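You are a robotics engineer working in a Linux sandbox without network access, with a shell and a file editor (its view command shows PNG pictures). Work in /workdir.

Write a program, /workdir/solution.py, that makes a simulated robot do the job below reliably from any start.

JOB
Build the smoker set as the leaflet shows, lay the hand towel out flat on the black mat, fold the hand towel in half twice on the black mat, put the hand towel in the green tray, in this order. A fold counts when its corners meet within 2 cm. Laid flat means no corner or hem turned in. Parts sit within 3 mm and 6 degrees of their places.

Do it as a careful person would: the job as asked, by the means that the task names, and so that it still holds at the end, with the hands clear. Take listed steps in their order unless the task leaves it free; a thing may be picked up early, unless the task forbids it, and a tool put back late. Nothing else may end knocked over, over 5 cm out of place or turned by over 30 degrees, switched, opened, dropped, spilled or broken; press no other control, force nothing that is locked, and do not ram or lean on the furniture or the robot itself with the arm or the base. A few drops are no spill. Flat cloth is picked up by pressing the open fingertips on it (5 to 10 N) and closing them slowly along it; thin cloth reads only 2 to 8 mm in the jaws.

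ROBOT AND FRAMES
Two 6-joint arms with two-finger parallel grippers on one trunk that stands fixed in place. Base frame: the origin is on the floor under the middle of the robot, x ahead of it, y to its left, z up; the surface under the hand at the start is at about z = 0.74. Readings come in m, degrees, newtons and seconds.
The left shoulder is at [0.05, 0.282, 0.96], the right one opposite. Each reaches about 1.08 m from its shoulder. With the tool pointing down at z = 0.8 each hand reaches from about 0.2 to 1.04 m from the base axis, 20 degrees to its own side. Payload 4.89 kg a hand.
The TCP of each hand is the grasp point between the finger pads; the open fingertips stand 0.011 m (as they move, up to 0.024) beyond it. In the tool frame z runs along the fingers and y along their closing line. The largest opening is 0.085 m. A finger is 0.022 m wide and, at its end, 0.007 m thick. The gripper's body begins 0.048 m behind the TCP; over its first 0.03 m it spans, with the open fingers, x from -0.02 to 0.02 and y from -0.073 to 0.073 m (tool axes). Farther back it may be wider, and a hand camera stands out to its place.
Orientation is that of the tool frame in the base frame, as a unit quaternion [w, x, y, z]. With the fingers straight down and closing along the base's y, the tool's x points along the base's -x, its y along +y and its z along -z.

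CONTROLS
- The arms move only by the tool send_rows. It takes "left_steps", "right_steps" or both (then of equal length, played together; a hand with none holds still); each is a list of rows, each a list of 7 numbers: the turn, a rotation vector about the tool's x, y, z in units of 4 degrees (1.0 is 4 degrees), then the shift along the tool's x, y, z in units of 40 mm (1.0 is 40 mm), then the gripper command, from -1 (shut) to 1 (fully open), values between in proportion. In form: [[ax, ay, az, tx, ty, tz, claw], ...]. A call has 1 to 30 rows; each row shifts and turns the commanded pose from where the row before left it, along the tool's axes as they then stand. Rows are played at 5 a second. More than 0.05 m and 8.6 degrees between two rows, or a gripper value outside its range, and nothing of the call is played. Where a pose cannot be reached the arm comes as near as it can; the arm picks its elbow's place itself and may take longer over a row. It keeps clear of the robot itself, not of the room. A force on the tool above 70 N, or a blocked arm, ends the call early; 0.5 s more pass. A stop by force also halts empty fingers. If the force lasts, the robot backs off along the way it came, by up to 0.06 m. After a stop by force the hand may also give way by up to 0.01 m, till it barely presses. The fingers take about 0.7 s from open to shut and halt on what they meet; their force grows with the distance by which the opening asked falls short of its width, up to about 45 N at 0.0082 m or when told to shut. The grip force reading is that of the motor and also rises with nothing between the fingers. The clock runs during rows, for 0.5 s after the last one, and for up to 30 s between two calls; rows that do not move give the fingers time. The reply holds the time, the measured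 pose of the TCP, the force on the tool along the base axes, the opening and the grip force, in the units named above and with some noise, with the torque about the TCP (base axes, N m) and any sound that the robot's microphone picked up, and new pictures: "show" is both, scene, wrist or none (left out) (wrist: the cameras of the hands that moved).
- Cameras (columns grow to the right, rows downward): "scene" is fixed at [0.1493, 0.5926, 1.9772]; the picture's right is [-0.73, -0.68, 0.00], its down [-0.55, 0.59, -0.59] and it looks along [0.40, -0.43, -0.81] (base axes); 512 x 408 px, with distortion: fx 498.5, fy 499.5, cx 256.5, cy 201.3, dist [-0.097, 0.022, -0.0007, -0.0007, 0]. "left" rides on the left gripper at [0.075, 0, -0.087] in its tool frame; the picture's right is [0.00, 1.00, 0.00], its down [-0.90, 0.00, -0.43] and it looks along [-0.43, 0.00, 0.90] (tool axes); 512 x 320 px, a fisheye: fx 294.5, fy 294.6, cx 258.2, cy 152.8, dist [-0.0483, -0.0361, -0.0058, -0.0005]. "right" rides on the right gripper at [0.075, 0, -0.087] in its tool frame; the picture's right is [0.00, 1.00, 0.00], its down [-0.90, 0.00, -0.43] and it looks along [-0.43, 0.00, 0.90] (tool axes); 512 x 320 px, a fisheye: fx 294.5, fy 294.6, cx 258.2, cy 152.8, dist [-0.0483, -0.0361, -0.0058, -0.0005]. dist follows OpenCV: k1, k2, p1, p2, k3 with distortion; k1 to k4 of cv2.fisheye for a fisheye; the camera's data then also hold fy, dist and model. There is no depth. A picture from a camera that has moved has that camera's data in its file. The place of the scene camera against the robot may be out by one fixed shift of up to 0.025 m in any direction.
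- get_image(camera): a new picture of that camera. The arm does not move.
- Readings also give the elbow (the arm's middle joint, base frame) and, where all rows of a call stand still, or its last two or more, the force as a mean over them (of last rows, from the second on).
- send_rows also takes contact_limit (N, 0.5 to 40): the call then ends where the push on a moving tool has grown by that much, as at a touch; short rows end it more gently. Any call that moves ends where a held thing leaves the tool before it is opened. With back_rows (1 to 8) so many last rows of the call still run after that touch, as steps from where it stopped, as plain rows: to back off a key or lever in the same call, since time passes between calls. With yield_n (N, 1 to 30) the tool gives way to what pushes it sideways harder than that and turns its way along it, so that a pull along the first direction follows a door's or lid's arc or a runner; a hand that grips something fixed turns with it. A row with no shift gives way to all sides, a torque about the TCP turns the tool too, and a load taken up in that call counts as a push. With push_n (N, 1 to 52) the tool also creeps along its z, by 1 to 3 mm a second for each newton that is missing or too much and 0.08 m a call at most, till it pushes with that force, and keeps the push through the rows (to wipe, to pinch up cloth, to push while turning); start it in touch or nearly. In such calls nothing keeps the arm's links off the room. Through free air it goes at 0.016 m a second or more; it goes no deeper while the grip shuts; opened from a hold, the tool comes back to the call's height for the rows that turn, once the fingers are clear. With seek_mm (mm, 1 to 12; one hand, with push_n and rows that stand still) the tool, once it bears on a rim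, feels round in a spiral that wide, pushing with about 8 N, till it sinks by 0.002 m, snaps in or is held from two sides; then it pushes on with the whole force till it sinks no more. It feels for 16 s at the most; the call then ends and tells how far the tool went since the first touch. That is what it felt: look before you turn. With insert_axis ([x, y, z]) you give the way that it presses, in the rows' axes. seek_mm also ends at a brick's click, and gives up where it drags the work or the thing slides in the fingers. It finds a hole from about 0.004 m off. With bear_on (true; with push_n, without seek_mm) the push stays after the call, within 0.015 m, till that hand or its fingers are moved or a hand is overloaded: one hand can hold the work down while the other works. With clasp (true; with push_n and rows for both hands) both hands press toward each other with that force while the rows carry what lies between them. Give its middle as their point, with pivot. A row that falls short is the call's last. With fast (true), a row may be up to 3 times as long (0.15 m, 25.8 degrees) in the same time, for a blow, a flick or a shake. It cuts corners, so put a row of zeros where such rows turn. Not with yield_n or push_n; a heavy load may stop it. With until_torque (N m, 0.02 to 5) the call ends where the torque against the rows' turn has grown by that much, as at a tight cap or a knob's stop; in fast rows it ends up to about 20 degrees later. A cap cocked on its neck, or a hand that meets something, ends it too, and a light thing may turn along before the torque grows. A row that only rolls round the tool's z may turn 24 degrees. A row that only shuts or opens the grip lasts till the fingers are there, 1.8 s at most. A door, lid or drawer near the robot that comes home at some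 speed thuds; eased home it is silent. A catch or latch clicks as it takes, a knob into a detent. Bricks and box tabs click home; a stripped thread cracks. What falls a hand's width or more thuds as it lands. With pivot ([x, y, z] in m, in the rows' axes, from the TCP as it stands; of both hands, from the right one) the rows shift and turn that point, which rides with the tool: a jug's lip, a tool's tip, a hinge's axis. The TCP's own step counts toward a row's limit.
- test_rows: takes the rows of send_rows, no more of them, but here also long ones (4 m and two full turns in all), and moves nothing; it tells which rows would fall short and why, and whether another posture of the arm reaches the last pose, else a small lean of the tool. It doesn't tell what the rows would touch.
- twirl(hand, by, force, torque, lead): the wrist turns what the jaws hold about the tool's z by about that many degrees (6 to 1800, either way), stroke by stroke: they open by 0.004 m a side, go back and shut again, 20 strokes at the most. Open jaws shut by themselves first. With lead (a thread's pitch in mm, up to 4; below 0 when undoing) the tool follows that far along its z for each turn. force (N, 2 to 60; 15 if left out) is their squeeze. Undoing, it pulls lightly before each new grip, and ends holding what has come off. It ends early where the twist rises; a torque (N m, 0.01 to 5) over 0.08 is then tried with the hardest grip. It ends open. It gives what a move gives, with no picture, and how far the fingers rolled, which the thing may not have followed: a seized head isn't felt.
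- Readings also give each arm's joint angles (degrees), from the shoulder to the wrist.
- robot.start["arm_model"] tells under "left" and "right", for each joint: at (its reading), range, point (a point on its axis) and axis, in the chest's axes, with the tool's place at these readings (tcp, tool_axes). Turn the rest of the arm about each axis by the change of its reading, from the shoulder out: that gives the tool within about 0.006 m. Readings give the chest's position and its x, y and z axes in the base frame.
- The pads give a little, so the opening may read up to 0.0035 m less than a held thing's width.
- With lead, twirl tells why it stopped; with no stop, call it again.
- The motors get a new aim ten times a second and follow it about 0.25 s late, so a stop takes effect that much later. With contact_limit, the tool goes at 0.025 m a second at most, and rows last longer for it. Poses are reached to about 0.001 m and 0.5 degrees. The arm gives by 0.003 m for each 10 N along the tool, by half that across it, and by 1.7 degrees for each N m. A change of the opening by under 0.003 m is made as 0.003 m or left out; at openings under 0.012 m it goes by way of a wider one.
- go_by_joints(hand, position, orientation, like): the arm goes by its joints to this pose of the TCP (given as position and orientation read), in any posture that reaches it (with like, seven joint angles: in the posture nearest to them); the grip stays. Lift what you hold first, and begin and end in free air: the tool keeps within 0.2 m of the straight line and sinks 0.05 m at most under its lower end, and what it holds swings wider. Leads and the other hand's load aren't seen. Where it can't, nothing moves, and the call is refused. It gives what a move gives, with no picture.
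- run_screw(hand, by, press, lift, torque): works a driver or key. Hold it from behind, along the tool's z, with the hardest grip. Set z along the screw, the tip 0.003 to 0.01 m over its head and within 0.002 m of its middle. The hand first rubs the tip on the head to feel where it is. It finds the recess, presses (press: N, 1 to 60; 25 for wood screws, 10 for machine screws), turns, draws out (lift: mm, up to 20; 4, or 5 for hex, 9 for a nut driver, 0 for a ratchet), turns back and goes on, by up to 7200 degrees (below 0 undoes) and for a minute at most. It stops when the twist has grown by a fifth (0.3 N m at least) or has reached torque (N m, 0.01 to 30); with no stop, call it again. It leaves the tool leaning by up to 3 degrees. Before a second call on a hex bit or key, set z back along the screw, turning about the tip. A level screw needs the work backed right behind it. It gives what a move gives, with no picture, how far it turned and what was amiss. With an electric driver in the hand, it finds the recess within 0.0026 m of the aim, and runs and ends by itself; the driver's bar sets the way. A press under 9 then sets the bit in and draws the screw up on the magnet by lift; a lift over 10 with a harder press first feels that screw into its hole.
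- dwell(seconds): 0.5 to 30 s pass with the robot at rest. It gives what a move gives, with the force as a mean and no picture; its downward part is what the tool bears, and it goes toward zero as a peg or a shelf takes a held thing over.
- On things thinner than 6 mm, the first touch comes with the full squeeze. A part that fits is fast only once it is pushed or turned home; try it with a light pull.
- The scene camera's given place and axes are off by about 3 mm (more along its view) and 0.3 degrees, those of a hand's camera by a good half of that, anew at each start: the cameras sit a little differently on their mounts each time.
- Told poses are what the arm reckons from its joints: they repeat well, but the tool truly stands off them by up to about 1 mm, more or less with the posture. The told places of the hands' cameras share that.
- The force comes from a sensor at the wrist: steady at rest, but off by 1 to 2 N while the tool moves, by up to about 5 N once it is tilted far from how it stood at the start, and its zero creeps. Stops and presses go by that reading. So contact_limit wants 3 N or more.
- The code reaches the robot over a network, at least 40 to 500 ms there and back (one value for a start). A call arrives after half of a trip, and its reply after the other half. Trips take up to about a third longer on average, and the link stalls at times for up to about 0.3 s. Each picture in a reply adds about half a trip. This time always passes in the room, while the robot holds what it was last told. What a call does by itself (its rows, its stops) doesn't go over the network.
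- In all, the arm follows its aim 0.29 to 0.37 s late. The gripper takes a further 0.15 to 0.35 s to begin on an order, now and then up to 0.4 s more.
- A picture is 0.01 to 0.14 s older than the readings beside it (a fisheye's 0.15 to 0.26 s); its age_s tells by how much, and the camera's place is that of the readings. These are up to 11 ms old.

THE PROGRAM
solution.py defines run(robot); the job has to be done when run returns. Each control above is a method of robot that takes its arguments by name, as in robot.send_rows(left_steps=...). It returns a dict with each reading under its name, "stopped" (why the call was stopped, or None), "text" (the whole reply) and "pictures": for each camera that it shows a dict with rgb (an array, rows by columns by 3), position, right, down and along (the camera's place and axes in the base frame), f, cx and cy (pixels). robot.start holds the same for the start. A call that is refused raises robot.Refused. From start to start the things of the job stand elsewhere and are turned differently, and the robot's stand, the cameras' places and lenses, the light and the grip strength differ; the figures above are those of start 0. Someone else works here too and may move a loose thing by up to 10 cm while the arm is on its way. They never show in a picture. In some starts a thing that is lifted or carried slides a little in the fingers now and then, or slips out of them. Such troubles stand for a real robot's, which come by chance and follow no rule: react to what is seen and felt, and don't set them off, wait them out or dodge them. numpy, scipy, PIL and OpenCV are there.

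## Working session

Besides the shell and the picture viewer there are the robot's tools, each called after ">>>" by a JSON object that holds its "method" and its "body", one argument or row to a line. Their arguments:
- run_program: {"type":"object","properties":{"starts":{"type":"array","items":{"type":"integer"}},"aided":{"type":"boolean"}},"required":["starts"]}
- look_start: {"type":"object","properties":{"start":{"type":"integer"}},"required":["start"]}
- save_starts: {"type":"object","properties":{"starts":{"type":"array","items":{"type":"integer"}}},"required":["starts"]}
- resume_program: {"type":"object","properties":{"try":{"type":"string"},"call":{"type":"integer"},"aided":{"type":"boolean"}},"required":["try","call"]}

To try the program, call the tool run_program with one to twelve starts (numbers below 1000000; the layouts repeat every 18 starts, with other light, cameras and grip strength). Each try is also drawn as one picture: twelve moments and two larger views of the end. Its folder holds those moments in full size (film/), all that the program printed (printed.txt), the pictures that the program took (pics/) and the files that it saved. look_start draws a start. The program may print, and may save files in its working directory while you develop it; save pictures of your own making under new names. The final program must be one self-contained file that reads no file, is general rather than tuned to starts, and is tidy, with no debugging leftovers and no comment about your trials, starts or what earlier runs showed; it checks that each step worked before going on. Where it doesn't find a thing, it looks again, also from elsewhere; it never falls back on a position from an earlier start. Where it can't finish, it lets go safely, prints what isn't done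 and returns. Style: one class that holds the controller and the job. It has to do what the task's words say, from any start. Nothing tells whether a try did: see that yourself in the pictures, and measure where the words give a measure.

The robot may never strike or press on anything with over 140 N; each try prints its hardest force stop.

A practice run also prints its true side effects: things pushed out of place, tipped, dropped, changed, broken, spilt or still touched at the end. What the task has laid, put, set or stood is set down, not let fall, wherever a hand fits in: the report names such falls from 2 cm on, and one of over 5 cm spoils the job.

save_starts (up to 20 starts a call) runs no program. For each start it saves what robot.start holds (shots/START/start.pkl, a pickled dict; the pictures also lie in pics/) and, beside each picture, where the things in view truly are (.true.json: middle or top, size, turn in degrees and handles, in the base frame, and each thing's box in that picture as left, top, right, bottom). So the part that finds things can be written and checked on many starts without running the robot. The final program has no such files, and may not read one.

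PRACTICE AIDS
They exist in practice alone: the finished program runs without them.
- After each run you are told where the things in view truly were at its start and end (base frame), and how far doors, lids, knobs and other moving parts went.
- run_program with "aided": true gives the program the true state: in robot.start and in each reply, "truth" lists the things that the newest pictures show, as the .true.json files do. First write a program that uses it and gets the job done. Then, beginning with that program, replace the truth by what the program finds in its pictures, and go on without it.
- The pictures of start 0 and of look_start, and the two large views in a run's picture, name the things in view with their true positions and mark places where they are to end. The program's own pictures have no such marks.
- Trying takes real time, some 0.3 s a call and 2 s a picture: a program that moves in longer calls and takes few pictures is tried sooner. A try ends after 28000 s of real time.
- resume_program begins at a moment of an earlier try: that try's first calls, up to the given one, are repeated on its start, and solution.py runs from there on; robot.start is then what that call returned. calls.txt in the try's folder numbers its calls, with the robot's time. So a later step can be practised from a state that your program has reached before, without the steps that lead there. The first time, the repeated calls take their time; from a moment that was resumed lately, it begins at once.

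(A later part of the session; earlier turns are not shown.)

>>> {"method": "run_program", "body": {
  "starts": [108,109,110,112,113,115,116,118,120,121,122,124]
}}

```text
start 108: the program ran to its end; ended at 863 s after 333 calls; force stops 0; side effects: none; picture: runs/015_start108/film.png
truly, at the start (base frame, m): slate serving board middle [0.844, -0.32, 0.747], turned -100.0 degrees; copper coaster middle [0.674, -0.216, 0.748], turned 95.0 degrees; small whisky glass middle [0.725, -0.334, 0.78], turned -87.0 degrees; grey chilling stone middle [0.605, -0.462, 0.752], turned -10.0 degrees; oak smoker top middle [0.637, -0.341, 0.759], turned -89.0 degrees; steel chip basket middle [0.73, -0.151, 0.751], turned -5.0 degrees; walnut smoker lid middle [0.593, -0.198, 0.757], turned 5.0 degrees; red oak chip tin middle [0.673, -0.575, 0.763], turned 80.0 degrees; blue almond dish middle [0.702, -0.472, 0.754], turned -74.0 degrees; hand towel middle [0.672, 0.35, 0.757], its own corners [[0.653, 0.395, 0.743], [0.581, 0.327, 0.745], [0.612, 0.242, 0.75], [0.725, 0.366, 0.769]], 41% lying open; black mat top [0.755, 0.045, 0.742], turned -90.0 degrees; tray top [0.905, 0.388, 0.744], turned -88.0 degrees; green tray middle [0.905, 0.388, 0.75], turned -88.0 degrees
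truly, at the end (base frame, m): slate serving board middle [0.844, -0.32, 0.747], turned -100.0 degrees; copper coaster middle [0.844, -0.319, 0.756], turned 85.0 degrees; small whisky glass middle [0.845, -0.32, 0.792], turned -87.0 degrees; oak smoker top middle [0.844, -0.32, 0.843], turned -78.0 degrees; walnut smoker lid middle [0.845, -0.32, 0.879], turned -4.0 degrees; red oak chip tin middle [0.832, -0.4, 0.771], turned -98.0 degrees; blue almond dish middle [0.858, -0.24, 0.762], turned -145.0 degrees; hand towel middle [0.912, 0.388, 0.762], its own corners [[0.845, 0.446, 0.747], [0.846, 0.445, 0.772], [0.844, 0.454, 0.765], [0.847, 0.446, 0.753]], 23% lying open; black mat top [0.755, 0.045, 0.742], turned -90.0 degrees; tray top [0.905, 0.388, 0.744], turned -88.0 degrees
truly, parts that move: pink gift box inner wall turns from 90 (shut) to 0 (open) degrees: -0 at the start, -0 to -0 on the way, -0 at the end; pink gift box wall top turns from 90 (shut) to 0 (open) degrees: -0 at the start, -0 to -0 on the way, -0 at the end; pink gift box right front ear turns from 90 (shut) to 0 (open) degrees: -0 at the start, -0 to -0 on the way, -0 at the end; pink gift box front wall turns from 90 (shut) to 0 (open) degrees: -0 at the start, -0 to -0 on the way, -0 at the end; pink gift box left front ear turns from 90 (shut) to 0 (open) degrees: -0 at the start, -0 to -0 on the way, -0 at the end
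Done: the smoker set is built and the folded hand towel lies in the green tray.

start 109: the program ran to its end; ended at 1052 s after 378 calls; force stops 0; side effects: none; picture: runs/015_start109/film.png
truly, at the start (base frame, m): slate serving board middle [0.715, -0.29, 0.747], turned -90.0 degrees; copper coaster middle [0.554, -0.232, 0.748], turned -7.0 degrees; small whisky glass middle [0.595, -0.525, 0.78], turned 121.0 degrees; grey chilling stone middle [0.455, -0.248, 0.752], turned -104.0 degrees; oak smoker top middle [0.506, -0.389, 0.759], turned 176.0 degrees; steel chip basket middle [0.62, -0.174, 0.751], turned 91.0 degrees; walnut smoker lid middle [0.468, -0.184, 0.757], turned -123.0 degrees; red oak chip tin middle [0.624, -0.397, 0.763], turned 145.0 degrees; blue almond dish middle [0.467, -0.538, 0.754], turned -152.0 degrees; hand towel middle [0.52, 0.378, 0.757], its own corners [[0.501, 0.424, 0.743], [0.434, 0.347, 0.746], [0.456, 0.289, 0.754], [0.533, 0.421, 0.775]], 35% lying open; black mat top [0.605, 0.045, 0.742], turned -90.0 degrees; tray top [0.798, 0.36, 0.744], turned -81.0 degrees; leaflet middle [0.874, -0.03, 0.873], turned -90.0 degrees; green tray middle [0.798, 0.36, 0.75], turned -81.0 degrees
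truly, at the end (base frame, m): slate serving board middle [0.715, -0.29, 0.747], turned -90.0 degrees; copper coaster middle [0.714, -0.29, 0.756], turned -17.0 degrees; small whisky glass middle [0.715, -0.29, 0.792], turned 151.0 degrees; oak smoker top middle [0.715, -0.29, 0.843], turned -174.0 degrees; walnut smoker lid middle [0.716, -0.29, 0.879], turned -132.0 degrees; red oak chip tin middle [0.716, -0.37, 0.771], turned -92.0 degrees; blue almond dish middle [0.714, -0.208, 0.762], turned 157.0 degrees; hand towel middle [0.805, 0.359, 0.76], its own corners [[0.732, 0.413, 0.747], [0.731, 0.417, 0.752], [0.732, 0.417, 0.758], [0.734, 0.407, 0.77]], 25% lying open; black mat top [0.605, 0.045, 0.742], turned -90.0 degrees; tray top [0.798, 0.36, 0.744], turned -81.0 degrees; green tray middle [0.798, 0.36, 0.75], turned -81.0 degrees
truly, parts that move: pink gift box inner wall turns from 90 (shut) to 0 (open) degrees: -0 at the start, -0 to -0 on the way, -0 at the end; pink gift box wall top turns from 90 (shut) to 0 (open) degrees: -0 at the start, -0 to -0 on the way, -0 at the end; pink gift box front wall turns from 90 (shut) to 0 (open) degrees: -0 at the start, -0 to -0 on the way, -0 at the end; pink gift box right front ear turns from 90 (shut) to 0 (open) degrees: -0 at the start, -0 to -0 on the way, -0 at the end; pink gift box left front ear turns from 90 (shut) to 0 (open) degrees: -0 at the start, -0 to -0 on the way, -0 at the end
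Done: the smoker set is built and the folded hand towel lies in the green tray.

start 110: the program ran to its end; ended at 470 s after 192 calls; force stops 0; side effects: none; picture: runs/015_start110/film.png
truly, at the start (base frame, m): slate serving board middle [0.862, -0.326, 0.747], turned -88.0 degrees; copper coaster middle [0.746, -0.263, 0.748], turned -89.0 degrees; small whisky glass middle [0.717, -0.342, 0.78], turned -92.0 degrees; grey chilling stone middle [0.593, -0.289, 0.752], turned 101.0 degrees; oak smoker top middle [0.614, -0.399, 0.759], turned -170.0 degrees; steel chip basket middle [0.767, -0.196, 0.752], turned 42.0 degrees; walnut smoker lid middle [0.654, -0.226, 0.757], turned -107.0 degrees; red oak chip tin middle [0.627, -0.565, 0.763], turned -52.0 degrees; blue almond dish middle [0.737, -0.5, 0.754], turned -30.0 degrees; hand towel middle [0.677, 0.318, 0.758], its own corners [[0.659, 0.368, 0.743], [0.591, 0.289, 0.745], [0.609, 0.237, 0.757], [0.694, 0.359, 0.775]], 35% lying open; black mat top [0.755, -0.005, 0.742], turned -90.0 degrees; tray top [0.91, 0.304, 0.744], turned -88.0 degrees
truly, at the end (base frame, m): slate serving board middle [0.862, -0.326, 0.747], turned -88.0 degrees; copper coaster middle [0.862, -0.326, 0.756], turned -7.0 degrees; small whisky glass middle [0.863, -0.327, 0.792], turned -90.0 degrees; grey chilling stone middle [0.863, -0.324, 0.776], turned 95.0 degrees; oak smoker top middle [0.863, -0.327, 0.843], turned -158.0 degrees; steel chip basket middle [0.729, -0.062, 0.758], turned 128.0 degrees; walnut smoker lid middle [0.654, -0.226, 0.757], turned -107.0 degrees; red oak chip tin middle [0.627, -0.565, 0.763], turned -52.0 degrees; blue almond dish middle [0.737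, -0.5, 0.754], turned -30.0 degrees; hand towel middle [0.677, 0.318, 0.758], its own corners [[0.659, 0.368, 0.743], [0.591, 0.289, 0.745], [0.609, 0.237, 0.757], [0.694, 0.359, 0.775]], 35% lying open; black mat top [0.755, -0.005, 0.742], turned -90.0 degrees; tray top [0.91, 0.304, 0.744], turned -88.0 degrees
truly, parts that move: pink gift box inner wall turns from 90 (shut) to 0 (open) degrees: -0 at the start, -0 to -0 on the way, -0 at the end; pink gift box wall top turns from 90 (shut) to 0 (open) degrees: -0 at the start, -0 to -0 on the way, -0 at the end
Not done: build the smoker set; lay the hand towel out flat; fold it in half twice; put it folded in the green tray. Stopped because the basket could not be set in its place.

start 112: the program ran to its end; ended at 927 s after 350 calls; force stops 0; side effects: none; picture: runs/015_start112/film.png
truly, at the start (base frame, m): slate serving board middle [0.785, -0.069, 0.749], turned -90.0 degrees; copper coaster middle [0.617, -0.142, 0.748], turned 33.0 degrees; small whisky glass middle [0.593, -0.475, 0.78], turned -13.0 degrees; grey chilling stone middle [0.691, -0.111, 0.752], turned 100.0 degrees; oak smoker top middle [0.589, -0.272, 0.759], turned 49.0 degrees; steel chip basket middle [0.538, -0.082, 0.751], turned -166.0 degrees; walnut smoker lid middle [0.81, -0.243, 0.757], turned -149.0 degrees; red oak chip tin middle [0.695, -0.406, 0.763], turned -150.0 degrees; blue almond dish middle [0.896, -0.296, 0.754], turned 30.0 degrees; hand towel middle [0.614, 0.477, 0.757], its own corners [[0.578, 0.515, 0.743], [0.543, 0.418, 0.746], [0.585, 0.372, 0.759], [0.614, 0.525, 0.771]], 36% lying open; black mat top [0.705, 0.145, 0.742], turned -90.0 degrees; tray top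 [0.864, 0.478, 0.744], turned -81.0 degrees
truly, at the end (base frame, m): slate serving board middle [0.786, -0.159, 0.747], turned -90.0 degrees; copper coaster middle [0.786, -0.159, 0.756], turned 33.0 degrees; small whisky glass middle [0.786, -0.158, 0.792], turned 17.0 degrees; oak smoker top middle [0.787, -0.159, 0.843], turned 59.0 degrees; walnut smoker lid middle [0.786, -0.159, 0.879], turned 170.0 degrees; red oak chip tin middle [0.786, -0.241, 0.771], turned -89.0 degrees; blue almond dish middle [0.787, -0.078, 0.762], turned -54.0 degrees; hand towel middle [0.867, 0.479, 0.761], its own corners [[0.792, 0.537, 0.756], [0.796, 0.525, 0.768], [0.79, 0.524, 0.747], [0.795, 0.529, 0.753]], 24% lying open; black mat top [0.705, 0.145, 0.742], turned -90.0 degrees; tray top [0.864, 0.478, 0.744], turned -81.0 degrees; pink gift box inner wall middle [0.69, -0.671, 0.741], turned to -0.0 degrees (shut 90.0, open 0.0); pink gift box right front ear middle [0.587, -0.731, 0.741], turned to -0.0 degrees (shut 90.0, open 0.0)
truly, parts that move: pink gift box inner wall turns from 90 (shut) to 0 (open) degrees: -0 at the start, -0 to -0 on the way, -0 at the end; pink gift box wall top turns from 90 (shut) to 0 (open) degrees: -0 at the start, -0 to -0 on the way, -0 at the end; pink gift box left front ear turns from 90 (shut) to 0 (open) degrees: -0 at the start, -0 to -0 on the way, -0 at the end; pink gift box right front ear turns from 90 (shut) to 0 (open) degrees: -0 at the start, -0 to -0 on the way, -0 at the end; pink gift box front wall turns from 90 (shut) to 0 (open) degrees: -0 at the start, -0 to -0 on the way, -0 at the end
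Done: the smoker set is built and the folded hand towel lies in the green tray.

start 113: the program ran to its end; ended at 780 s after 295 calls; force stops 0; side effects: none; picture: runs/015_start113/film.png
truly, at the start (base frame, m): slate serving board middle [0.878, -0.271, 0.747], turned 176.0 degrees; copper coaster middle [0.653, -0.49, 0.748], turned -102.0 degrees; small whisky glass middle [0.667, -0.308, 0.78], turned -58.0 degrees; grey chilling stone middle [0.668, -0.154, 0.752], turned 57.0 degrees; oak smoker top middle [0.524, -0.256, 0.759], turned -106.0 degrees; steel chip basket middle [0.521, -0.162, 0.751], turned -16.0 degrees; walnut smoker lid middle [0.696, -0.221, 0.757], turned -175.0 degrees; red oak chip tin middle [0.562, -0.353, 0.763], turned 97.0 degrees; blue almond dish middle [0.535, -0.502, 0.754], turned -54.0 degrees; hand towel middle [0.575, 0.369, 0.759], its own corners [[0.541, 0.411, 0.743], [0.504, 0.304, 0.745], [0.534, 0.269, 0.767], [0.71, 0.448, 0.743]], 41% lying open; black mat top [0.655, 0.095, 0.742], turned -90.0 degrees; tray top [0.857, 0.421, 0.744], turned -79.0 degrees; green tray middle [0.857, 0.421, 0.75], turned -79.0 degrees; leaflet middle [0.921, 0.023, 0.873], turned -90.0 degrees
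truly, at the end (base frame, m): slate serving board middle [0.878, -0.271, 0.747], turned 176.0 degrees; copper coaster middle [0.879, -0.271, 0.756], turned -46.0 degrees; small whisky glass middle [0.879, -0.272, 0.792], turned -52.0 degrees; oak smoker top middle [0.878, -0.272, 0.843], turned -100.0 degrees; walnut smoker lid middle [0.878, -0.271, 0.879], turned -179.0 degrees; red oak chip tin middle [0.96, -0.277, 0.771], turned -6.0 degrees; blue almond dish middle [0.798, -0.264, 0.762], turned -18.0 degrees; hand towel middle [0.856, 0.417, 0.757], its own corners [[0.776, 0.471, 0.755], [0.772, 0.464, 0.751], [0.782, 0.46, 0.77], [0.782, 0.472, 0.76]], 25% lying open; black mat top [0.655, 0.095, 0.742], turned -90.0 degrees; tray top [0.857, 0.421, 0.744], turned -79.0 degrees; pink gift box inner wall middle [0.64, -0.721, 0.741], turned to -0.0 degrees (shut 90.0, open 0.0)
truly, parts that move: pink gift box inner wall turns from 90 (shut) to 0 (open) degrees: -0 at the start, -0 to -0 on the way, -0 at the end; pink gift box wall top turns from 90 (shut) to 0 (open) degrees: -0 at the start, -0 to -0 on the way, -0 at the end; pink gift box front wall turns from 90 (shut) to 0 (open) degrees: -0 at the start, -0 to -0 on the way, -0 at the end; pink gift box right front ear turns from 90 (shut) to 0 (open) degrees: -0 at the start, -0 to -0 on the way, -0 at the end; pink gift box left front ear turns from 90 (shut) to 0 (open) degrees: -0 at the start, -0 to -0 on the way, -0 at the end
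Done: the smoker set is built and the folded hand towel lies in the green tray.

start 115: the program ran to its end; ended at 773 s after 267 calls; force stops 0; side effects: none; picture: runs/015_start115/film.png
truly, at the start (base frame, m): slate serving board middle [0.712, -0.285, 0.747], turned -90.0 degrees; copper coaster middle [0.479, -0.243, 0.748], turned 157.0 degrees; small whisky glass middle [0.579, -0.366, 0.78], turned 156.0 degrees; grey chilling stone middle [0.434, -0.368, 0.752], turned 95.0 degrees; oak smoker top middle [0.566, -0.494, 0.759], turned 24.0 degrees; steel chip basket middle [0.624, -0.19, 0.751], turned 3.0 degrees; walnut smoker lid middle [0.527, -0.165, 0.757], turned 2.0 degrees; red oak chip tin middle [0.501, -0.321, 0.763], turned 0.0 degrees; blue almond dish middle [0.814, -0.392, 0.754], turned -18.0 degrees; hand towel middle [0.516, 0.329, 0.76], its own corners [[0.492, 0.374, 0.743], [0.446, 0.267, 0.746], [0.474, 0.233, 0.772], [0.505, 0.372, 0.772]], 30% lying open; black mat top [0.605, 0.045, 0.742], turned -90.0 degrees; tray top [0.752, 0.368, 0.744], turned -90.0 degrees; leaflet middle [0.874, -0.03, 0.873], turned -90.0 degrees
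truly, at the end (base frame, m): slate serving board middle [0.712, -0.285, 0.747], turned -90.0 degrees; copper coaster middle [0.71, -0.286, 0.756], turned 98.0 degrees; small whisky glass middle [0.711, -0.286, 0.792], turned 166.0 degrees; oak smoker top middle [0.711, -0.285, 0.843], turned 44.0 degrees; walnut smoker lid middle [0.711, -0.286, 0.879], turned -8.0 degrees; red oak chip tin middle [0.711, -0.366, 0.771], turned -91.0 degrees; blue almond dish middle [0.711, -0.204, 0.762], turned -88.0 degrees; hand towel middle [0.753, 0.365, 0.762], its own corners [[0.691, 0.424, 0.747], [0.688, 0.423, 0.764], [0.688, 0.433, 0.758], [0.688, 0.426, 0.752]], 23% lying open; black mat top [0.605, 0.045, 0.742], turned -90.0 degrees; tray top [0.752, 0.368, 0.744], turned -90.0 degrees; green tray middle [0.752, 0.368, 0.75], turned -90.0 degrees
truly, parts that move: pink gift box inner wall turns from 90 (shut) to 0 (open) degrees: -0 at the start, -0 to -0 on the way, -0 at the end; pink gift box wall top turns from 90 (shut) to 0 (open) degrees: -0 at the start, -0 to -0 on the way, -0 at the end; pink gift box right front ear turns from 90 (shut) to 0 (open) degrees: -0 at the start, -0 to -0 on the way, -0 at the end; pink gift box front wall turns from 90 (shut) to 0 (open) degrees: -0 at the start, -0 to -0 on the way, -0 at the end
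Done: the smoker set is built and the folded hand towel lies in the green tray.

start 116: the program ran to its end; ended at 743 s after 299 calls; force stops 0; side effects: none; picture: runs/015_start116/film.png
truly, at the start (base frame, m): slate serving board middle [0.704, -0.176, 0.749], turned 96.0 degrees; copper coaster middle [0.573, -0.208, 0.748], turned 89.0 degrees; small whisky glass middle [0.478, -0.148, 0.78], turned 54.0 degrees; grey chilling stone middle [0.637, -0.403, 0.752], turned 1.0 degrees; oak smoker top middle [0.474, -0.269, 0.759], turned -80.0 degrees; steel chip basket middle [0.598, -0.322, 0.751], turned 105.0 degrees; walnut smoker lid middle [0.74, -0.378, 0.757], turned -24.0 degrees; red oak chip tin middle [0.561, -0.407, 0.763], turned -37.0 degrees; blue almond dish middle [0.446, -0.413, 0.754], turned 43.0 degrees; hand towel middle [0.529, 0.44, 0.758], its own corners [[0.492, 0.495, 0.743], [0.465, 0.381, 0.746], [0.482, 0.342, 0.749], [0.544, 0.464, 0.762]], 38% lying open; black mat top [0.605, 0.095, 0.742], turned -90.0 degrees; tray top [0.786, 0.426, 0.744], turned -89.0 degrees; leaflet middle [0.874, 0.02, 0.873], turned -90.0 degrees; green tray middle [0.786, 0.426, 0.75], turned -89.0 degrees
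truly, at the end (base frame, m): slate serving board middle [0.71, -0.213, 0.747], turned 96.0 degrees; copper coaster middle [0.647, -0.212, 0.757], turned 88.0 degrees; small whisky glass middle [0.71, -0.212, 0.788], turned 41.0 degrees; oak smoker top middle [0.709, -0.213, 0.839], turned -74.0 degrees; walnut smoker lid middle [0.71, -0.212, 0.875], turned 42.0 degrees; red oak chip tin middle [0.718, -0.292, 0.771], turned -87.0 degrees; blue almond dish middle [0.702, -0.132, 0.762], turned -21.0 degrees; hand towel middle [0.792, 0.424, 0.759], its own corners [[0.722, 0.482, 0.747], [0.725, 0.493, 0.758], [0.727, 0.491, 0.767], [0.729, 0.481, 0.775]], 24% lying open; black mat top [0.605, 0.095, 0.742], turned -90.0 degrees; tray top [0.786, 0.426, 0.744], turned -89.0 degrees; green tray middle [0.786, 0.426, 0.75], turned -89.0 degrees; pink gift box inner wall middle [0.59, -0.721, 0.741], turned to -0.0 degrees (shut 90.0, open 0.0)
truly, parts that move: pink gift box inner wall turns from 90 (shut) to 0 (open) degrees: -0 at the start, -0 to -0 on the way, -0 at the end; pink gift box wall top turns from 90 (shut) to 0 (open) degrees: -0 at the start, -0 to -0 on the way, -0 at the end; pink gift box front wall turns from 90 (shut) to 0 (open) degrees: -0 at the start, -0 to -0 on the way, -0 at the end; pink gift box left front ear turns from 90 (shut) to 0 (open) degrees: -0 at the start, -0 to -0 on the way, -0 at the end; pink gift box right front ear turns from 90 (shut) to 0 (open) degrees: -0 at the start, -0 to -0 on the way, -0 at the end
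Done: the smoker set is built and the folded hand towel lies in the green tray.

start 118: the program ran to its end; ended at 3473 s after 1228 calls; force stops 0; side effects: none; picture: runs/015_start118/film.png
truly, at the start (base frame, m): slate serving board middle [0.765, -0.371, 0.747], turned -8.0 degrees; copper coaster middle [0.716, -0.515, 0.748], turned 155.0 degrees; small whisky glass middle [0.59, -0.609, 0.78], turned 153.0 degrees; grey chilling stone middle [0.476, -0.317, 0.752], turned 0.0 degrees; oak smoker top middle [0.484, -0.387, 0.759], turned -10.0 degrees; steel chip basket middle [0.721, -0.22, 0.751], turned 45.0 degrees; walnut smoker lid middle [0.501, -0.48, 0.757], turned 171.0 degrees; red oak chip tin middle [0.59, -0.246, 0.763], turned -22.0 degrees; blue almond dish middle [0.582, -0.471, 0.754], turned 29.0 degrees; hand towel middle [0.524, 0.324, 0.757], its own corners [[0.517, 0.374, 0.743], [0.431, 0.309, 0.746], [0.433, 0.258, 0.75], [0.575, 0.325, 0.768]], 39% lying open; black mat top [0.605, -0.005, 0.742], turned -90.0 degrees; tray top [0.764, 0.328, 0.744], turned -96.0 degrees; green tray middle [0.764, 0.328, 0.75], turned -96.0 degrees; leaflet middle [0.874, -0.08, 0.873], turned -90.0 degrees
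truly, at the end (base frame, m): slate serving board middle [0.765, -0.371, 0.747], turned -8.0 degrees; copper coaster middle [0.764, -0.371, 0.756], turned 166.0 degrees; small whisky glass middle [0.764, -0.371, 0.792], turned 174.0 degrees; oak smoker top middle [0.765, -0.371, 0.843], turned -9.0 degrees; walnut smoker lid middle [0.763, -0.371, 0.879], turned -167.0 degrees; red oak chip tin middle [0.845, -0.382, 0.771], turned -6.0 degrees; blue almond dish middle [0.685, -0.359, 0.762], turned 50.0 degrees; hand towel middle [0.767, 0.325, 0.76], its own corners [[0.71, 0.387, 0.766], [0.713, 0.4, 0.761], [0.715, 0.398, 0.754], [0.716, 0.402, 0.749]], 24% lying open; black mat top [0.605, -0.005, 0.742], turned -90.0 degrees; tray top [0.764, 0.329, 0.744], turned -96.0 degrees; green tray middle [0.764, 0.329, 0.75], turned -96.0 degrees
truly, parts that move: pink gift box inner wall turns from 90 (shut) to 0 (open) degrees: -0 at the start, -0 to -0 on the way, -0 at the end; pink gift box wall top turns from 90 (shut) to 0 (open) degrees: -0 at the start, -0 to -0 on the way, -0 at the end; pink gift box left front ear turns from 90 (shut) to 0 (open) degrees: -0 at the start, -0 to -0 on the way, -0 at the end; pink gift box front wall turns from 90 (shut) to 0 (open) degrees: -0 at the start, -0 to -0 on the way, -0 at the end; pink gift box right front ear turns from 90 (shut) to 0 (open) degrees: -0 at the start, -0 to -0 on the way, -0 at the end
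Done: the smoker set is built and the folded hand towel lies in the green tray.

start 120: the program ran to its end; ended at 922 s after 310 calls; force stops 0; side effects: none; picture: runs/015_start120/film.png
truly, at the start (base frame, m): slate serving board middle [0.884, -0.352, 0.747], turned -159.0 degrees; copper coaster middle [0.628, -0.497, 0.748], turned -176.0 degrees; small whisky glass middle [0.69, -0.285, 0.78], turned -88.0 degrees; grey chilling stone middle [0.664, -0.197, 0.752], turned -123.0 degrees; oak smoker top middle [0.552, -0.388, 0.759], turned 113.0 degrees; steel chip basket middle [0.576, -0.203, 0.751], turned 143.0 degrees; walnut smoker lid middle [0.565, -0.289, 0.757], turned -20.0 degrees; red oak chip tin middle [0.504, -0.503, 0.763], turned 85.0 degrees; blue almond dish middle [0.753, -0.5, 0.754], turned -118.0 degrees; hand towel middle [0.592, 0.36, 0.757], its own corners [[0.569, 0.405, 0.743], [0.505, 0.326, 0.746], [0.531, 0.271, 0.76], [0.604, 0.407, 0.764]], 36% lying open; black mat top [0.655, 0.045, 0.742], turned -90.0 degrees; tray top [0.841, 0.362, 0.744], turned -107.0 degrees; green tray middle [0.841, 0.362, 0.75], turned -107.0 degrees; leaflet middle [0.924, -0.03, 0.873], turned -90.0 degrees
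truly, at the end (base frame, m): slate serving board middle [0.884, -0.352, 0.747], turned -159.0 degrees; copper coaster middle [0.884, -0.353, 0.756], turned -165.0 degrees; small whisky glass middle [0.884, -0.353, 0.792], turned -97.0 degrees; oak smoker top middle [0.885, -0.353, 0.843], turned 114.0 degrees; walnut smoker lid middle [0.883, -0.352, 0.879], turned -29.0 degrees; red oak chip tin middle [0.808, -0.381, 0.771], turned -159.0 degrees; hand towel middle [0.845, 0.362, 0.76], its own corners [[0.809, 0.445, 0.748], [0.808, 0.446, 0.754], [0.806, 0.45, 0.759], [0.799, 0.436, 0.769]], 25% lying open; black mat top [0.655, 0.045, 0.742], turned -90.0 degrees; tray top [0.841, 0.362, 0.744], turned -107.0 degrees
truly, parts that move: pink gift box inner wall turns from 90 (shut) to 0 (open) degrees: -0 at the start, -0 to -0 on the way, -0 at the end; pink gift box wall top turns from 90 (shut) to 0 (open) degrees: -0 at the start, -0 to -0 on the way, -0 at the end; pink gift box front wall turns from 90 (shut) to 0 (open) degrees: -0 at the start, -0 to -0 on the way, -0 at the end; pink gift box right front ear turns from 90 (shut) to 0 (open) degrees: -0 at the start, -0 to -0 on the way, -0 at the end; pink gift box left front ear turns from 90 (shut) to 0 (open) degrees: -0 at the start, -0 to -0 on the way, -0 at the end
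Done: the smoker set is built and the folded hand towel lies in the green tray.

start 121: the program ran to its end; ended at 910 s after 331 calls; force stops 0; side effects: none; picture: runs/015_start121/film.png
truly, at the start (base frame, m): slate serving board middle [0.815, -0.29, 0.747], turned -90.0 degrees; copper coaster middle [0.673, -0.226, 0.748], turned -164.0 degrees; small whisky glass middle [0.815, -0.493, 0.78], turned 119.0 degrees; grey chilling stone middle [0.716, -0.311, 0.752], turned -93.0 degrees; oak smoker top middle [0.691, -0.537, 0.759], turned -68.0 degrees; steel chip basket middle [0.649, -0.149, 0.751], turned 52.0 degrees; walnut smoker lid middle [0.588, -0.268, 0.757], turned -115.0 degrees; red oak chip tin middle [0.57, -0.359, 0.763], turned -144.0 degrees; blue almond dish middle [0.683, -0.418, 0.754], turned -74.0 degrees; hand towel middle [0.624, 0.362, 0.758], its own corners [[0.601, 0.412, 0.743], [0.537, 0.327, 0.746], [0.565, 0.273, 0.761], [0.639, 0.408, 0.762]], 35% lying open; black mat top [0.705, 0.045, 0.742], turned -90.0 degrees; tray top [0.87, 0.373, 0.744], turned -99.0 degrees
truly, at the end (base frame, m): slate serving board middle [0.815, -0.29, 0.747], turned -90.0 degrees; copper coaster middle [0.814, -0.289, 0.756], turned -145.0 degrees; small whisky glass middle [0.815, -0.289, 0.792], turned 139.0 degrees; oak smoker top middle [0.815, -0.29, 0.843], turned -48.0 degrees; walnut smoker lid middle [0.815, -0.29, 0.879], turned -123.0 degrees; red oak chip tin middle [0.815, -0.372, 0.771], turned -92.0 degrees; blue almond dish middle [0.815, -0.209, 0.762], turned -143.0 degrees; hand towel middle [0.877, 0.377, 0.76], its own corners [[0.822, 0.453, 0.762], [0.821, 0.441, 0.77],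 [0.819, 0.443, 0.75], [0.821, 0.446, 0.756]], 24% lying open; black mat top [0.705, 0.045, 0.742], turned -90.0 degrees; tray top [0.87, 0.373, 0.744], turned -99.0 degrees
truly, parts that move: pink gift box inner wall turns from 90 (shut) to 0 (open) degrees: -0 at the start, -0 to -0 on the way, -0 at the end; pink gift box wall top turns from 90 (shut) to 0 (open) degrees: -0 at the start, -0 to -0 on the way, -0 at the end; pink gift box left front ear turns from 90 (shut) to 0 (open) degrees: -0 at the start, -0 to -0 on the way, -0 at the end; pink gift box front wall turns from 90 (shut) to 0 (open) degrees: -0 at the start, -0 to -0 on the way, -0 at the end; pink gift box right front ear turns from 90 (shut) to 0 (open) degrees: -0 at the start, -0 to -0 on the way, -0 at the end
Done: the smoker set is built and the folded hand towel lies in the green tray.

start 122: the program ran to its end; ended at 4374 s after 1437 calls; force stops 0; side effects: none; picture: runs/015_start122/film.png
truly, at the start (base frame, m): slate serving board middle [0.881, -0.382, 0.747], turned -90.0 degrees; copper coaster middle [0.778, -0.332, 0.748], turned 63.0 degrees; small whisky glass middle [0.7, -0.552, 0.78], turned 53.0 degrees; grey chilling stone middle [0.799, -0.247, 0.753], turned -73.0 degrees; oak smoker top middle [0.736, -0.438, 0.759], turned 116.0 degrees; steel chip basket middle [0.977, -0.433, 0.751], turned 72.0 degrees; walnut smoker lid middle [0.803, -0.567, 0.757], turned -22.0 degrees; red oak chip tin middle [0.638, -0.364, 0.763], turned -102.0 degrees; blue almond dish middle [0.679, -0.278, 0.754], turned -69.0 degrees; hand towel middle [0.72, 0.244, 0.758], its own corners [[0.715, 0.298, 0.743], [0.631, 0.235, 0.745], [0.635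, 0.164, 0.753], [0.748, 0.276, 0.783]], 37% lying open; black mat top [0.805, -0.055, 0.742], turned -90.0 degrees; tray top [0.976, 0.28, 0.744], turned -83.0 degrees
truly, at the end (base frame, m): slate serving board middle [0.881, -0.382, 0.747], turned -90.0 degrees; copper coaster middle [0.88, -0.381, 0.756], turned 63.0 degrees; small whisky glass middle [0.881, -0.381, 0.792], turned 63.0 degrees; oak smoker top middle [0.881, -0.381, 0.843], turned 116.0 degrees; walnut smoker lid middle [0.881, -0.381, 0.879], turned -13.0 degrees; red oak chip tin middle [0.88, -0.462, 0.771], turned -91.0 degrees; blue almond dish middle [0.882, -0.301, 0.762], turned -159.0 degrees; hand towel middle [0.734, 0.019, 0.755], its own corners [[0.665, 0.084, 0.75], [0.67, 0.087, 0.753], [0.668, 0.083, 0.762], [0.664, 0.07, 0.767]], 26% lying open; black mat top [0.805, -0.055, 0.742], turned -90.0 degrees; tray top [0.976, 0.28, 0.744], turned -83.0 degrees
truly, parts that move: pink gift box inner wall turns from 90 (shut) to 0 (open) degrees: -0 at the start, -0 to -0 on the way, -0 at the end; pink gift box wall top turns from 90 (shut) to 0 (open) degrees: -0 at the start, -0 to -0 on the way, -0 at the end; pink gift box right front ear turns from 90 (shut) to 0 (open) degrees: -0 at the start, -0 to -0 on the way, -0 at the end; pink gift box front wall turns from 90 (shut) to 0 (open) degrees: -0 at the start, -0 to -0 on the way, -0 at the end; pink gift box left front ear turns from 90 (shut) to 0 (open) degrees: -0 at the start, -0 to -0 on the way, -0 at the end
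Not done: fold it in half twice; put it folded in the green tray. Stopped because the towel's corners did not stay within 2 cm of each other.

start 124: the program ran to its end; ended at 2894 s after 881 calls; force stops 0; side effects: none; picture: runs/015_start124/film.png
truly, at the start (base frame, m): slate serving board middle [0.77, 0.005, 0.747], turned 57.0 degrees; copper coaster middle [0.533, 0.16, 0.748], turned -117.0 degrees; small whisky glass middle [0.58, 0.053, 0.78], turned -103.0 degrees; grey chilling stone middle [0.444, 0.217, 0.752], turned 55.0 degrees; oak smoker top middle [0.471, 0.025, 0.759], turned -79.0 degrees; steel chip basket middle [0.589, 0.239, 0.751], turned -37.0 degrees; walnut smoker lid middle [0.425, 0.141, 0.757], turned -121.0 degrees; red oak chip tin middle [0.526, -0.136, 0.763], turned -174.0 degrees; blue almond dish middle [0.602, -0.045, 0.754], turned 64.0 degrees; hand towel middle [0.523, 0.826, 0.757], its own corners [[0.487, 0.865, 0.743], [0.453, 0.765, 0.745], [0.491, 0.723, 0.763], [0.521, 0.874, 0.767]], 35% lying open; black mat top [0.605, 0.445, 0.742], turned -90.0 degrees; tray top [0.787, 0.773, 0.744], turned -105.0 degrees
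truly, at the end (base frame, m): slate serving board middle [0.77, 0.005, 0.747], turned 57.0 degrees; copper coaster middle [0.771, 0.005, 0.756], turned -160.0 degrees; small whisky glass middle [0.771, 0.005, 0.792], turned -116.0 degrees; oak smoker top middle [0.77, 0.005, 0.843], turned -92.0 degrees; walnut smoker lid middle [0.771, 0.005, 0.879], turned -154.0 degrees; red oak chip tin middle [0.726, -0.063, 0.771], turned -124.0 degrees; blue almond dish middle [0.814, 0.073, 0.762], turned -29.0 degrees; hand towel middle [0.778, 0.768, 0.76], its own corners [[0.737, 0.842, 0.764], [0.738, 0.853, 0.759], [0.733, 0.848, 0.752], [0.745, 0.85, 0.747]], 25% lying open; black mat top [0.605, 0.445, 0.742], turned -90.0 degrees; tray top [0.787, 0.773, 0.744], turned -105.0 degrees; pink gift box right front ear middle [0.487, -0.431, 0.741], turned to -0.0 degrees (shut 90.0, open 0.0); pink gift box front wall middle [0.59, -0.43, 0.741], turned to -0.0 degrees (shut 90.0, open 0.0); pink gift box wall top middle [0.59, -0.4, 0.741], turned to -0.0 degrees (shut 90.0, open 0.0); pink gift box inner wall middle [0.59, -0.371, 0.741], turned to -0.0 degrees (shut 90.0, open 0.0); pink gift box right side middle [0.487, -0.538, 0.741], turned to -0.0 degrees (shut 90.0, open 0.0); pink gift box middle [0.59, -0.538, 0.741], turned 180.0 degrees
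truly, parts that move: pink gift box inner wall turns from 90 (shut) to 0 (open) degrees: -0 at the start, -0 to -0 on the way, -0 at the end; pink gift box wall top turns from 90 (shut) to 0 (open) degrees: -0 at the start, -0 to -0 on the way, -0 at the end; pink gift box right front ear turns from 90 (shut) to 0 (open) degrees: -0 at the start, -0 to -0 on the way, -0 at the end; pink gift box front wall turns from 90 (shut) to 0 (open) degrees: -0 at the start, -0 to -0 on the way, -0 at the end; pink gift box left front ear turns from 90 (shut) to 0 (open) degrees: -0 at the start, -0 to -0 on the way, -0 at the end; pink gift box right side turns from 90 (shut) to 0 (open) degrees: -0 at the start, -0 to -0 on the way, -0 at the end
Done: the smoker set is built and the folded hand towel lies in the green tray.
```

```bash
cd /workdir; tail -qn1 runs/015_*/log.txt; echo; grep -vE "^ #" runs/015_start110/log.txt | cut -c1-200 | tail -n +22 | head -90
```

```text
END 863.3 333 1742
END 1051.6 378 2022
END 470.3 192 682
END 926.7 350 1725
END 780.1 295 1407
END 773.2 267 1254
END 742.7 299 1438
END 3472.7 1228 9012
END 921.6 310 1685
END 909.5 331 1683
END 4373.7 1437 11321
END 2894.2 881 7221

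MEASURE glass pic [25, 26] True [0.8641, -0.3279, 0.752, -88.5625] moved [0.4, -1.2, 0.0] 0.60 TRUE None
SITS glass [0.45, -1.2, 0.0] 0.0
PLAN stone [(10, 0.0), (1, 0.0)]
MEASURE stone pic [27, 28] True [0.5935, -0.289, 0.74, 11.3125] moved [0.5, 2.0, 0.0] 0.56 TRUE None
PLAN stone [(11, 0.0), (1, 0.0)]
MEASURE stone pic [29] True [0.5933, -0.2896, 0.74, 11.3125] moved [-0.1, -0.6, 0.0] 0.42 TRUE None
MEASURE board pic [30] True [0.8632, -0.3268, 0.74, 91.5875] moved [-0.5, -0.2, 0.0] 0.54 TRUE None
MEASURE stone pic [31, 32] True [0.8641, -0.3246, 0.764, -85.1875] moved [0.5, 2.0, 0.0] 0.65 TRUE None
SITS stone [0.45, 2.03, 0.0] 3.38
PLAN top [(-10, 0.0), (1, 0.0)]
MEASURE top pic [33, 34] True [0.615, -0.3993, 0.74, 0.0] moved [-0.2, 0.7, 0.0] 0.57 TRUE None
PLAN top [(-10, 0.0), (1, 0.0)]
MEASURE top pic [35] True [0.615, -0.3989, 0.74, 0.0] moved [0.0, 0.4, 0.0] 0.51 TRUE None
MEASURE board pic [36] True [0.8629, -0.3271, 0.74, 91.5125] moved [-0.7, -0.4, 0.0] 0.54 TRUE None
DEPTH top [0.0, 0.0] 0.5 8.0 [0.6, 0.2, 0.9] [-0.02, 0.02, 0.0]
MEASURE top pic [37, 38] True [0.8636, -0.3273, 0.824, -88.5625] moved [-0.1, -0.6, 0.0] 0.55 TRUE None
SITS top [-0.08, -0.6, 0.0] 0.0
PLAN basket [(10, 0.0), (1, 0.0)]
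MEASURE basket pic [39, 40] True [0.7682, -0.1978, 0.74, 0.0] moved [-1.3, -0.5, 0.0] 0.57 TRUE None
PLAN basket [(10, 0.0), (1, 0.0)]
MEASURE basket pic [41] True [0.7689, -0.1969, 0.74, 0.0] moved [0.7, 0.9, 0.0] 0.46 TRUE None
MEASURE board pic [42] True [0.8637, -0.3264, 0.74, 91.6625] moved [0.0, 0.3, 0.0] 0.54 TRUE None
MEASURE board pic [43] True [0.8628, -0.3267, 0.74, 91.5875] moved [-0.9, -0.3, 0.0] 0.56 TRUE None
MEASURE board pic [44] True [0.8631, -0.3265, 0.74, 91.5125] moved [0.3, 0.2, 0.0] 0.53 TRUE None
CAL True [0.66, -0.05, -1.79] [0.8631, -0.3266, 0.74, 91.6125]
MEASURE basket pic [45, 46] False [0.8631, -0.3266, 0.85, -88.3875] moved [0.0, 0.0, 0.0] 0.15 TRUE None
FOUND [47, 48, 49, 50, 51, 52] {'basket': None, 'lid': [0.655, -0.228, 0.74, 0.0], 'tin': [0.628, -0.567, 0.74, 0.0], 'dish': [0.738, -0.502, 0.74, 0.0]}
FOUND [53, 54, 55, 56, 57, 58] {'basket': None, 'lid': [0.653, -0.228, 0.74, 0.0], 'tin': [0.627, -0.566, 0.74, 0.0], 'dish': [0.737, -0.502, 0.74, 0.0]}
FALLEN? basket [[0.44, 0.79, -0.27], [0.15, 0.92, -0.59], [0.12, 0.61, -0.54], [0.1, 1.11, -0.32]]
FALLENTRUE [59, 60, 61] None
FALLEN basket 0.43 [789.68, -268.28] 180.0 -9.0
RIGHTING basket 33.6 21.0 -30.0 -105.0 55.0 [0.73, -0.05, 0.74, 0.0] [0.26, 0.96, -0.09]
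PLAN basket [(20, 0.0), (2, 0.0)]
MEASURE basket pic [62, 63] True [0.7309, -0.0559, 0.742, 0.0] moved [-3.3, -8.1, 0.0] 0.30 TRUE None
PLAN basket [(20, 0.0), (2, 0.0)]
MEASURE basket pic [64] False [0.7309, -0.0559, 0.742, 0.0] moved [0.0, 0.0, 0.0] 0.08 TRUE None
PLAN basket [(20, 0.0), (2, 0.0)]
MEASURE basket pic [65, 66] True [0.7307, -0.0553, 0.742, 0.0] moved [-0.1, 0.6, 0.0] 0.27 TRUE None
PLAN basket [(20, 0.0), (2, 0.0)]
MEASURE basket pic [67] False [0.7307, -0.0553, 0.742, 0.0] moved [0.0, 0.0, 0.0] 0.07 TRUE None
PLAN basket [(20, 0.0), (2, 0.0)]
MEASURE basket pic [68, 69] True [0.7312, -0.0561, 0.742, 0.0] moved [0.5, -0.8, 0.0] 0.31 TRUE None
PLAN basket [(20, 0.0), (2, 0.0)]
MEASURE basket pic [70] False [0.7312, -0.0561, 0.742, 0.0] moved [0.0, 0.0, 0.0] 0.10 TRUE None
PLAN basket [(20, 0.0), (2, 0.0)]
MEASURE basket pic [71, 72] True [0.7305, -0.0578, 0.742, 0.0] moved [-0.7, -1.7, 0.0] 0.33 TRUE None
PLAN basket [(20, 0.0), (2, 0.0)]
MEASURE basket pic [73] False [0.7305, -0.0578, 0.742, 0.0] moved [0.0, 0.0, 0.0] 0.10 TRUE None
PLAN basket [(20, 0.0), (2, 0.0)]
MEASURE basket pic [74, 75] True [0.7306, -0.0556, 0.742, 0.0] moved [0.1, 2.2, 0.0] 0.30 TRUE None
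PLAN basket [(20, 0.0), (2, 0.0)]
MEASURE basket pic [76] False [0.7306, -0.0556, 0.742, 0.0] moved [0.0, 0.0, 0.0] 0.04 TRUE None
PLAN basket [(20, 0.0), (2, 0.0)]
MEASURE basket pic [77, 78] True [0.7309, -0.056, 0.742, 0.0] moved [0.3, -0.4, 0.0] 0.29 TRUE None
PLAN basket [(20, 0.0), (2, 0.0)]
MEASURE basket pic [79] False [0.7309, -0.056, 0.742, 0.0] moved [0.0, 0.0, 0.0] 0.06 TRUE None
PLAN basket [(20, 0.0), (2, 0.0)]
MEASURE basket pic [80, 81] True [0.7308, -0.056, 0.742, 0.0] moved [-0.1, 0.0, 0.0] 0.30 TRUE None
PLAN basket [(20, 0.0), (2, 0.0)]
MEASURE basket pic [82] False [0.7308, -0.056, 0.742, 0.0] moved [0.0, 0.0, 0.0] 0.06 TRUE None
END 470.3 192 682
```

```bash
cd /workdir; grep -vE "^ #" runs/015_start116/log.txt | cut -c1-200 | head -45
```

```text
FOUND [2, 5, 7, 9, 11] {'board': [0.704, -0.178, 0.741, 96.0]}
FOUND [2, 5, 7, 9, 11] {'coaster': [0.572, -0.211, 0.74, 0.0], 'glass': [0.478, -0.15, 0.74, 0.0], 'stone': [0.637, -0.404, 0.74, 1.5], 'top': [0.474, -0.27, 0.74, 0.0], 'basket': [0.598, -0.323, 0.74
MEASURE board pic [12] True [0.7029, -0.1758, 0.7411, 96.15] moved [-0.7, 2.0, 0.0] 0.53 TRUE None
MEASURE board pic [13] True [0.7044, -0.1759, 0.7411, 96.225] moved [1.5, -0.1, 0.0] 0.56 TRUE None
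MEASURE board pic [14] True [0.7043, -0.1758, 0.7411, 96.15] moved [-0.1, 0.1, 0.0] 0.59 TRUE None
CAL True [0.7, 0.72, -2.21] [0.7038, -0.1755, 0.7411, 96.25]
MEASURE board pic [15] True [0.709, -0.2124, 0.74, 96.25] moved [1.2, 0.1, 0.0] 0.57 TRUE None
MEASURE board pic [16] True [0.7093, -0.2125, 0.74, 96.475] moved [0.3, -0.2, 0.0] 0.61 TRUE None
MEASURE board pic [17] True [0.7092, -0.2121, 0.74, 96.1] moved [-0.1, 0.4, 0.0] 0.61 TRUE None
CAL True [0.85, 0.93, -2.25] [0.7091, -0.2122, 0.74, 96.25]
PLAN coaster [(10, 0.0), (6, 0.0)]
MEASURE coaster pic [18, 19] True [0.5723, -0.2077, 0.74, 0.0] moved [0.1, 3.0, 0.0] 0.56 TRUE None
PLAN coaster [(10, 0.0), (6, 0.0)]
MEASURE coaster pic [20] True [0.5726, -0.2076, 0.74, 0.0] moved [0.3, 0.2, 0.0] 0.53 TRUE None
MEASURE board pic [21] True [0.7095, -0.2122, 0.74, 96.325] moved [0.5, 0.0, 0.0] 0.54 TRUE None
MEASURE board pic [22] True [0.7094, -0.2123, 0.74, 96.475] moved [-0.1, -0.2, 0.0] 0.59 TRUE None
MEASURE board pic [23] True [0.7092, -0.2119, 0.74, 96.325] moved [-0.1, 0.5, 0.0] 0.57 TRUE None
CAL True [0.84, 0.99, -2.0] [0.7093, -0.212, 0.74, 96.35]
MEASURE board pic [24, 25] True [0.7093, -0.212, 0.74, 96.0875] moved [0.0, 0.0, 0.0] 0.56 TRUE None
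MEASURE coaster pic [24, 25] True [0.7092, -0.2121, 0.748, -83.65] moved [-0.1, -0.1, 0.0] 0.28 TRUE None
SITS coaster [-0.08, -0.15, 0.0] 0.26
PLAN glass [(20, 0.0), (6, 0.0)]
MEASURE glass pic [26, 27] True [0.4781, -0.1478, 0.74, 0.0] moved [0.2, 2.5, 0.0] 0.70 TRUE None
PLAN glass [(20, 0.0), (6, 0.0)]
MEASURE glass pic [28] True [0.4782, -0.1475, 0.74, 0.0] moved [0.2, 0.3, 0.0] 0.75 TRUE None
MEASURE board pic [29] True [0.7092, -0.2121, 0.74, 96.3875] moved [-0.1, -0.1, 0.0] 0.55 TRUE None
DEPTH glass [0.0, 0.0] -3.9 12.0 [-0.8, -0.3, 0.0] [0.06, -0.07, -0.02]
MEASURE glass pic [30, 31] True [0.7096, -0.2118, 0.752, -83.9125] moved [0.3, 0.2, 0.0] 0.44 TRUE None
SITS glass [0.3, 0.23, 0.0] 0.0
PLAN stone [(1, 0.0), (6, 0.0)]
MEASURE stone pic [32, 33] True [0.6371, -0.4023, 0.74, 1.875] moved [-0.4, 1.6, 0.0] 0.56 TRUE None
PLAN stone [(2, 0.0), (6, 0.0)]
MEASURE stone pic [34] True [0.6371, -0.402, 0.74, 3.75] moved [0.0, 0.3, 0.0] 0.50 TRUE None
MEASURE board pic [35] True [0.7087, -0.2133, 0.74, 96.3875] moved [-0.6, -1.3, 0.0] 0.56 TRUE None
MEASURE stone pic [36, 37] True [0.7095, -0.2121, 0.764, -82.0375] moved [0.2, -0.1, 0.0] 0.59 TRUE None
SITS stone [0.23, -0.07, 0.0] 1.88
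PLAN top [(0, 0.0), (6, 0.0)]
MEASURE top pic [38, 39] True [0.4735, -0.2685, 0.74, 0.0] moved [-0.1, 2.0, 0.0] 0.57 TRUE None
PLAN top [(0, 0.0), (6, 0.0)]
MEASURE top pic [40] True [0.4734, -0.2683, 0.74, 0.0] moved [-0.2, 0.2, 0.0] 0.50 TRUE None
MEASURE board pic [41] True [0.709, -0.2126, 0.74, 96.4625] moved [-0.3, -0.6, 0.0] 0.55 TRUE None
DEPTH top [0.0, 0.0] -3.8 8.0 [-0.1, 0.5, 1.5] [0.0, -0.06, 0.0]
MEASURE top pic [42, 43] True [0.7091, -0.2118, 0.824, -83.9125] moved [-0.2, 0.1, 0.0] 0.45 TRUE None
SITS top [-0.23, 0.15, 0.0] 0.0
PLAN basket [(20, 0.0), (6, 0.0)]
```

```bash
cd /workdir; for s in 108 109 112 113 115 116 120 121 118 122 124; do echo "== $s: $(grep -E '^(STEP|FLAT|ENDS|PILE|INTRAY|BUILT)' runs/015_start$s/log.txt | sed -E 's/^STEP (fold.).*/\1/; s/^STEP //; s/^PILE .* ([0-9.]+)$/P\1/; s/^INTRAY .* (-?[0-9.]+)$/T\1/; s/^ENDS /E/; s/\.[0-9]+([],])/\1/g; s/, /,/g; s/^FLAT/\n  F/; s/^trail/t/; s/^lay/l/; s/^drag/d/' | tr '\n' ' ' | sed 's/   F/\n   F/g')"; done
```

```text
== 108: BUILT 456.2 d l l t t l l 
   F fold1 E[7,4] [0,3] fold2 P12.01 tray T9.55 
== 109: BUILT 531.5 d l 
   F fold1 E[10,6] [1,2] fold2 P18.19 t l l 
   F fold1 E[-2,3] [-1,4] fold2 P12.16 tray T10.58 
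== 112: BUILT 548.5 d d l t l l 
   F fold1 E[7,4] [-8,2] fold2 P14.45 tray T13.82 
== 113: BUILT 462.4 d d l l 
   F fold1 E[5,6] [-0,7] fold2 P15.11 tray T12.55 
== 115: BUILT 486.4 d l 
   F fold1 E[-1,5] [-5,4] fold2 P12.46 tray T9.58 
== 116: BUILT 451.1 d l l 
   F fold1 E[4,6] [-3,6] fold2 P14.59 tray T12.12 
== 120: BUILT 490.6 d d l l l 
   F fold1 E[9,3] [-0,0] fold2 P14.83 tray T16.72 
== 121: BUILT 483.1 d l t t l l 
   F fold1 E[8,3] [-6,5] fold2 P14.2 tray T12.89 
== 118: BUILT 424.2 d l l 
   F fold1 E[12,3] [5,3] fold2 P19.11 t l l l l 
   F fold1 E[6,-3] [-0,-2] fold2 P14.57 tray T19.68 t l l l l 
   F fold1 E[8,5] [6,6] fold2 P20.62 t t t l l l l t l t l 
   F fold1 E[5,9] [5,7] fold2 P23.17 t l l 
   F fold1 E[5,7] [4,5] fold2 P19.09 t l l l t l l t t l l l 
   F fold1 E[1,8] [7,7] fold2 P19.45 t l l l 
   F fold1 E[22,7] [10,5] l l 
   F fold1 E[11,7] [8,3] fold2 P19.67 t l l 
   F fold1 E[8,6] [4,2] fold2 P19.72 t l l 
   F fold1 E[9,5] [1,4] fold2 P17.57 tray T13.63 
== 122: BUILT 458.7 d l 
   F fold1 E[18,6] [5,2] l l 
   F fold1 E[16,10] [5,3] l l 
   F fold1 E[11,5] [2,6] fold2 P30.19 t t l l l 
   F fold1 E[16,1] [-1,7] l l t t l l l 
   F fold1 E[10,7] [4,4] fold2 P27.96 t l l l l 
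   F fold1 E[16,6] [7,5] l l l t l l l l l l l l t l l t l l t l l 
   F fold1 E[6,6] [4,5] fold2 P22.04 t l l l 
   F fold1 E[12,-3] [10,8] fold2 P20.46 t l l 
   F fold1 E[-16,-1] [-5,9] l l t l l l t l l 
   F fold1 E[-0,5] [1,6] fold2 P19.73 t l 
   F fold1 E[-6,-0] [-9,8] fold2 P29.9 t l l l 
   F fold1 E[9,6] [6,3] fold2 P22.81 
== 124: BUILT 495.6 d d l l l l l 
   F fold1 E[-5,3] [-9,3] fold2 P18.8 t l l l t t l 
   F fold1 E[11,2] [-5,1] fold2 P18.16 t l l l t l l 
   F fold1 E[8,-0] [-9,-2] fold2 P19.54 t l l t l l 
   F fold1 E[-9,-2] [-22,1] l l t t l t l t t l t d l l 
   F fold1 E[-3,4] [-7,3] fold2 P14.98 tray T11.9 
```

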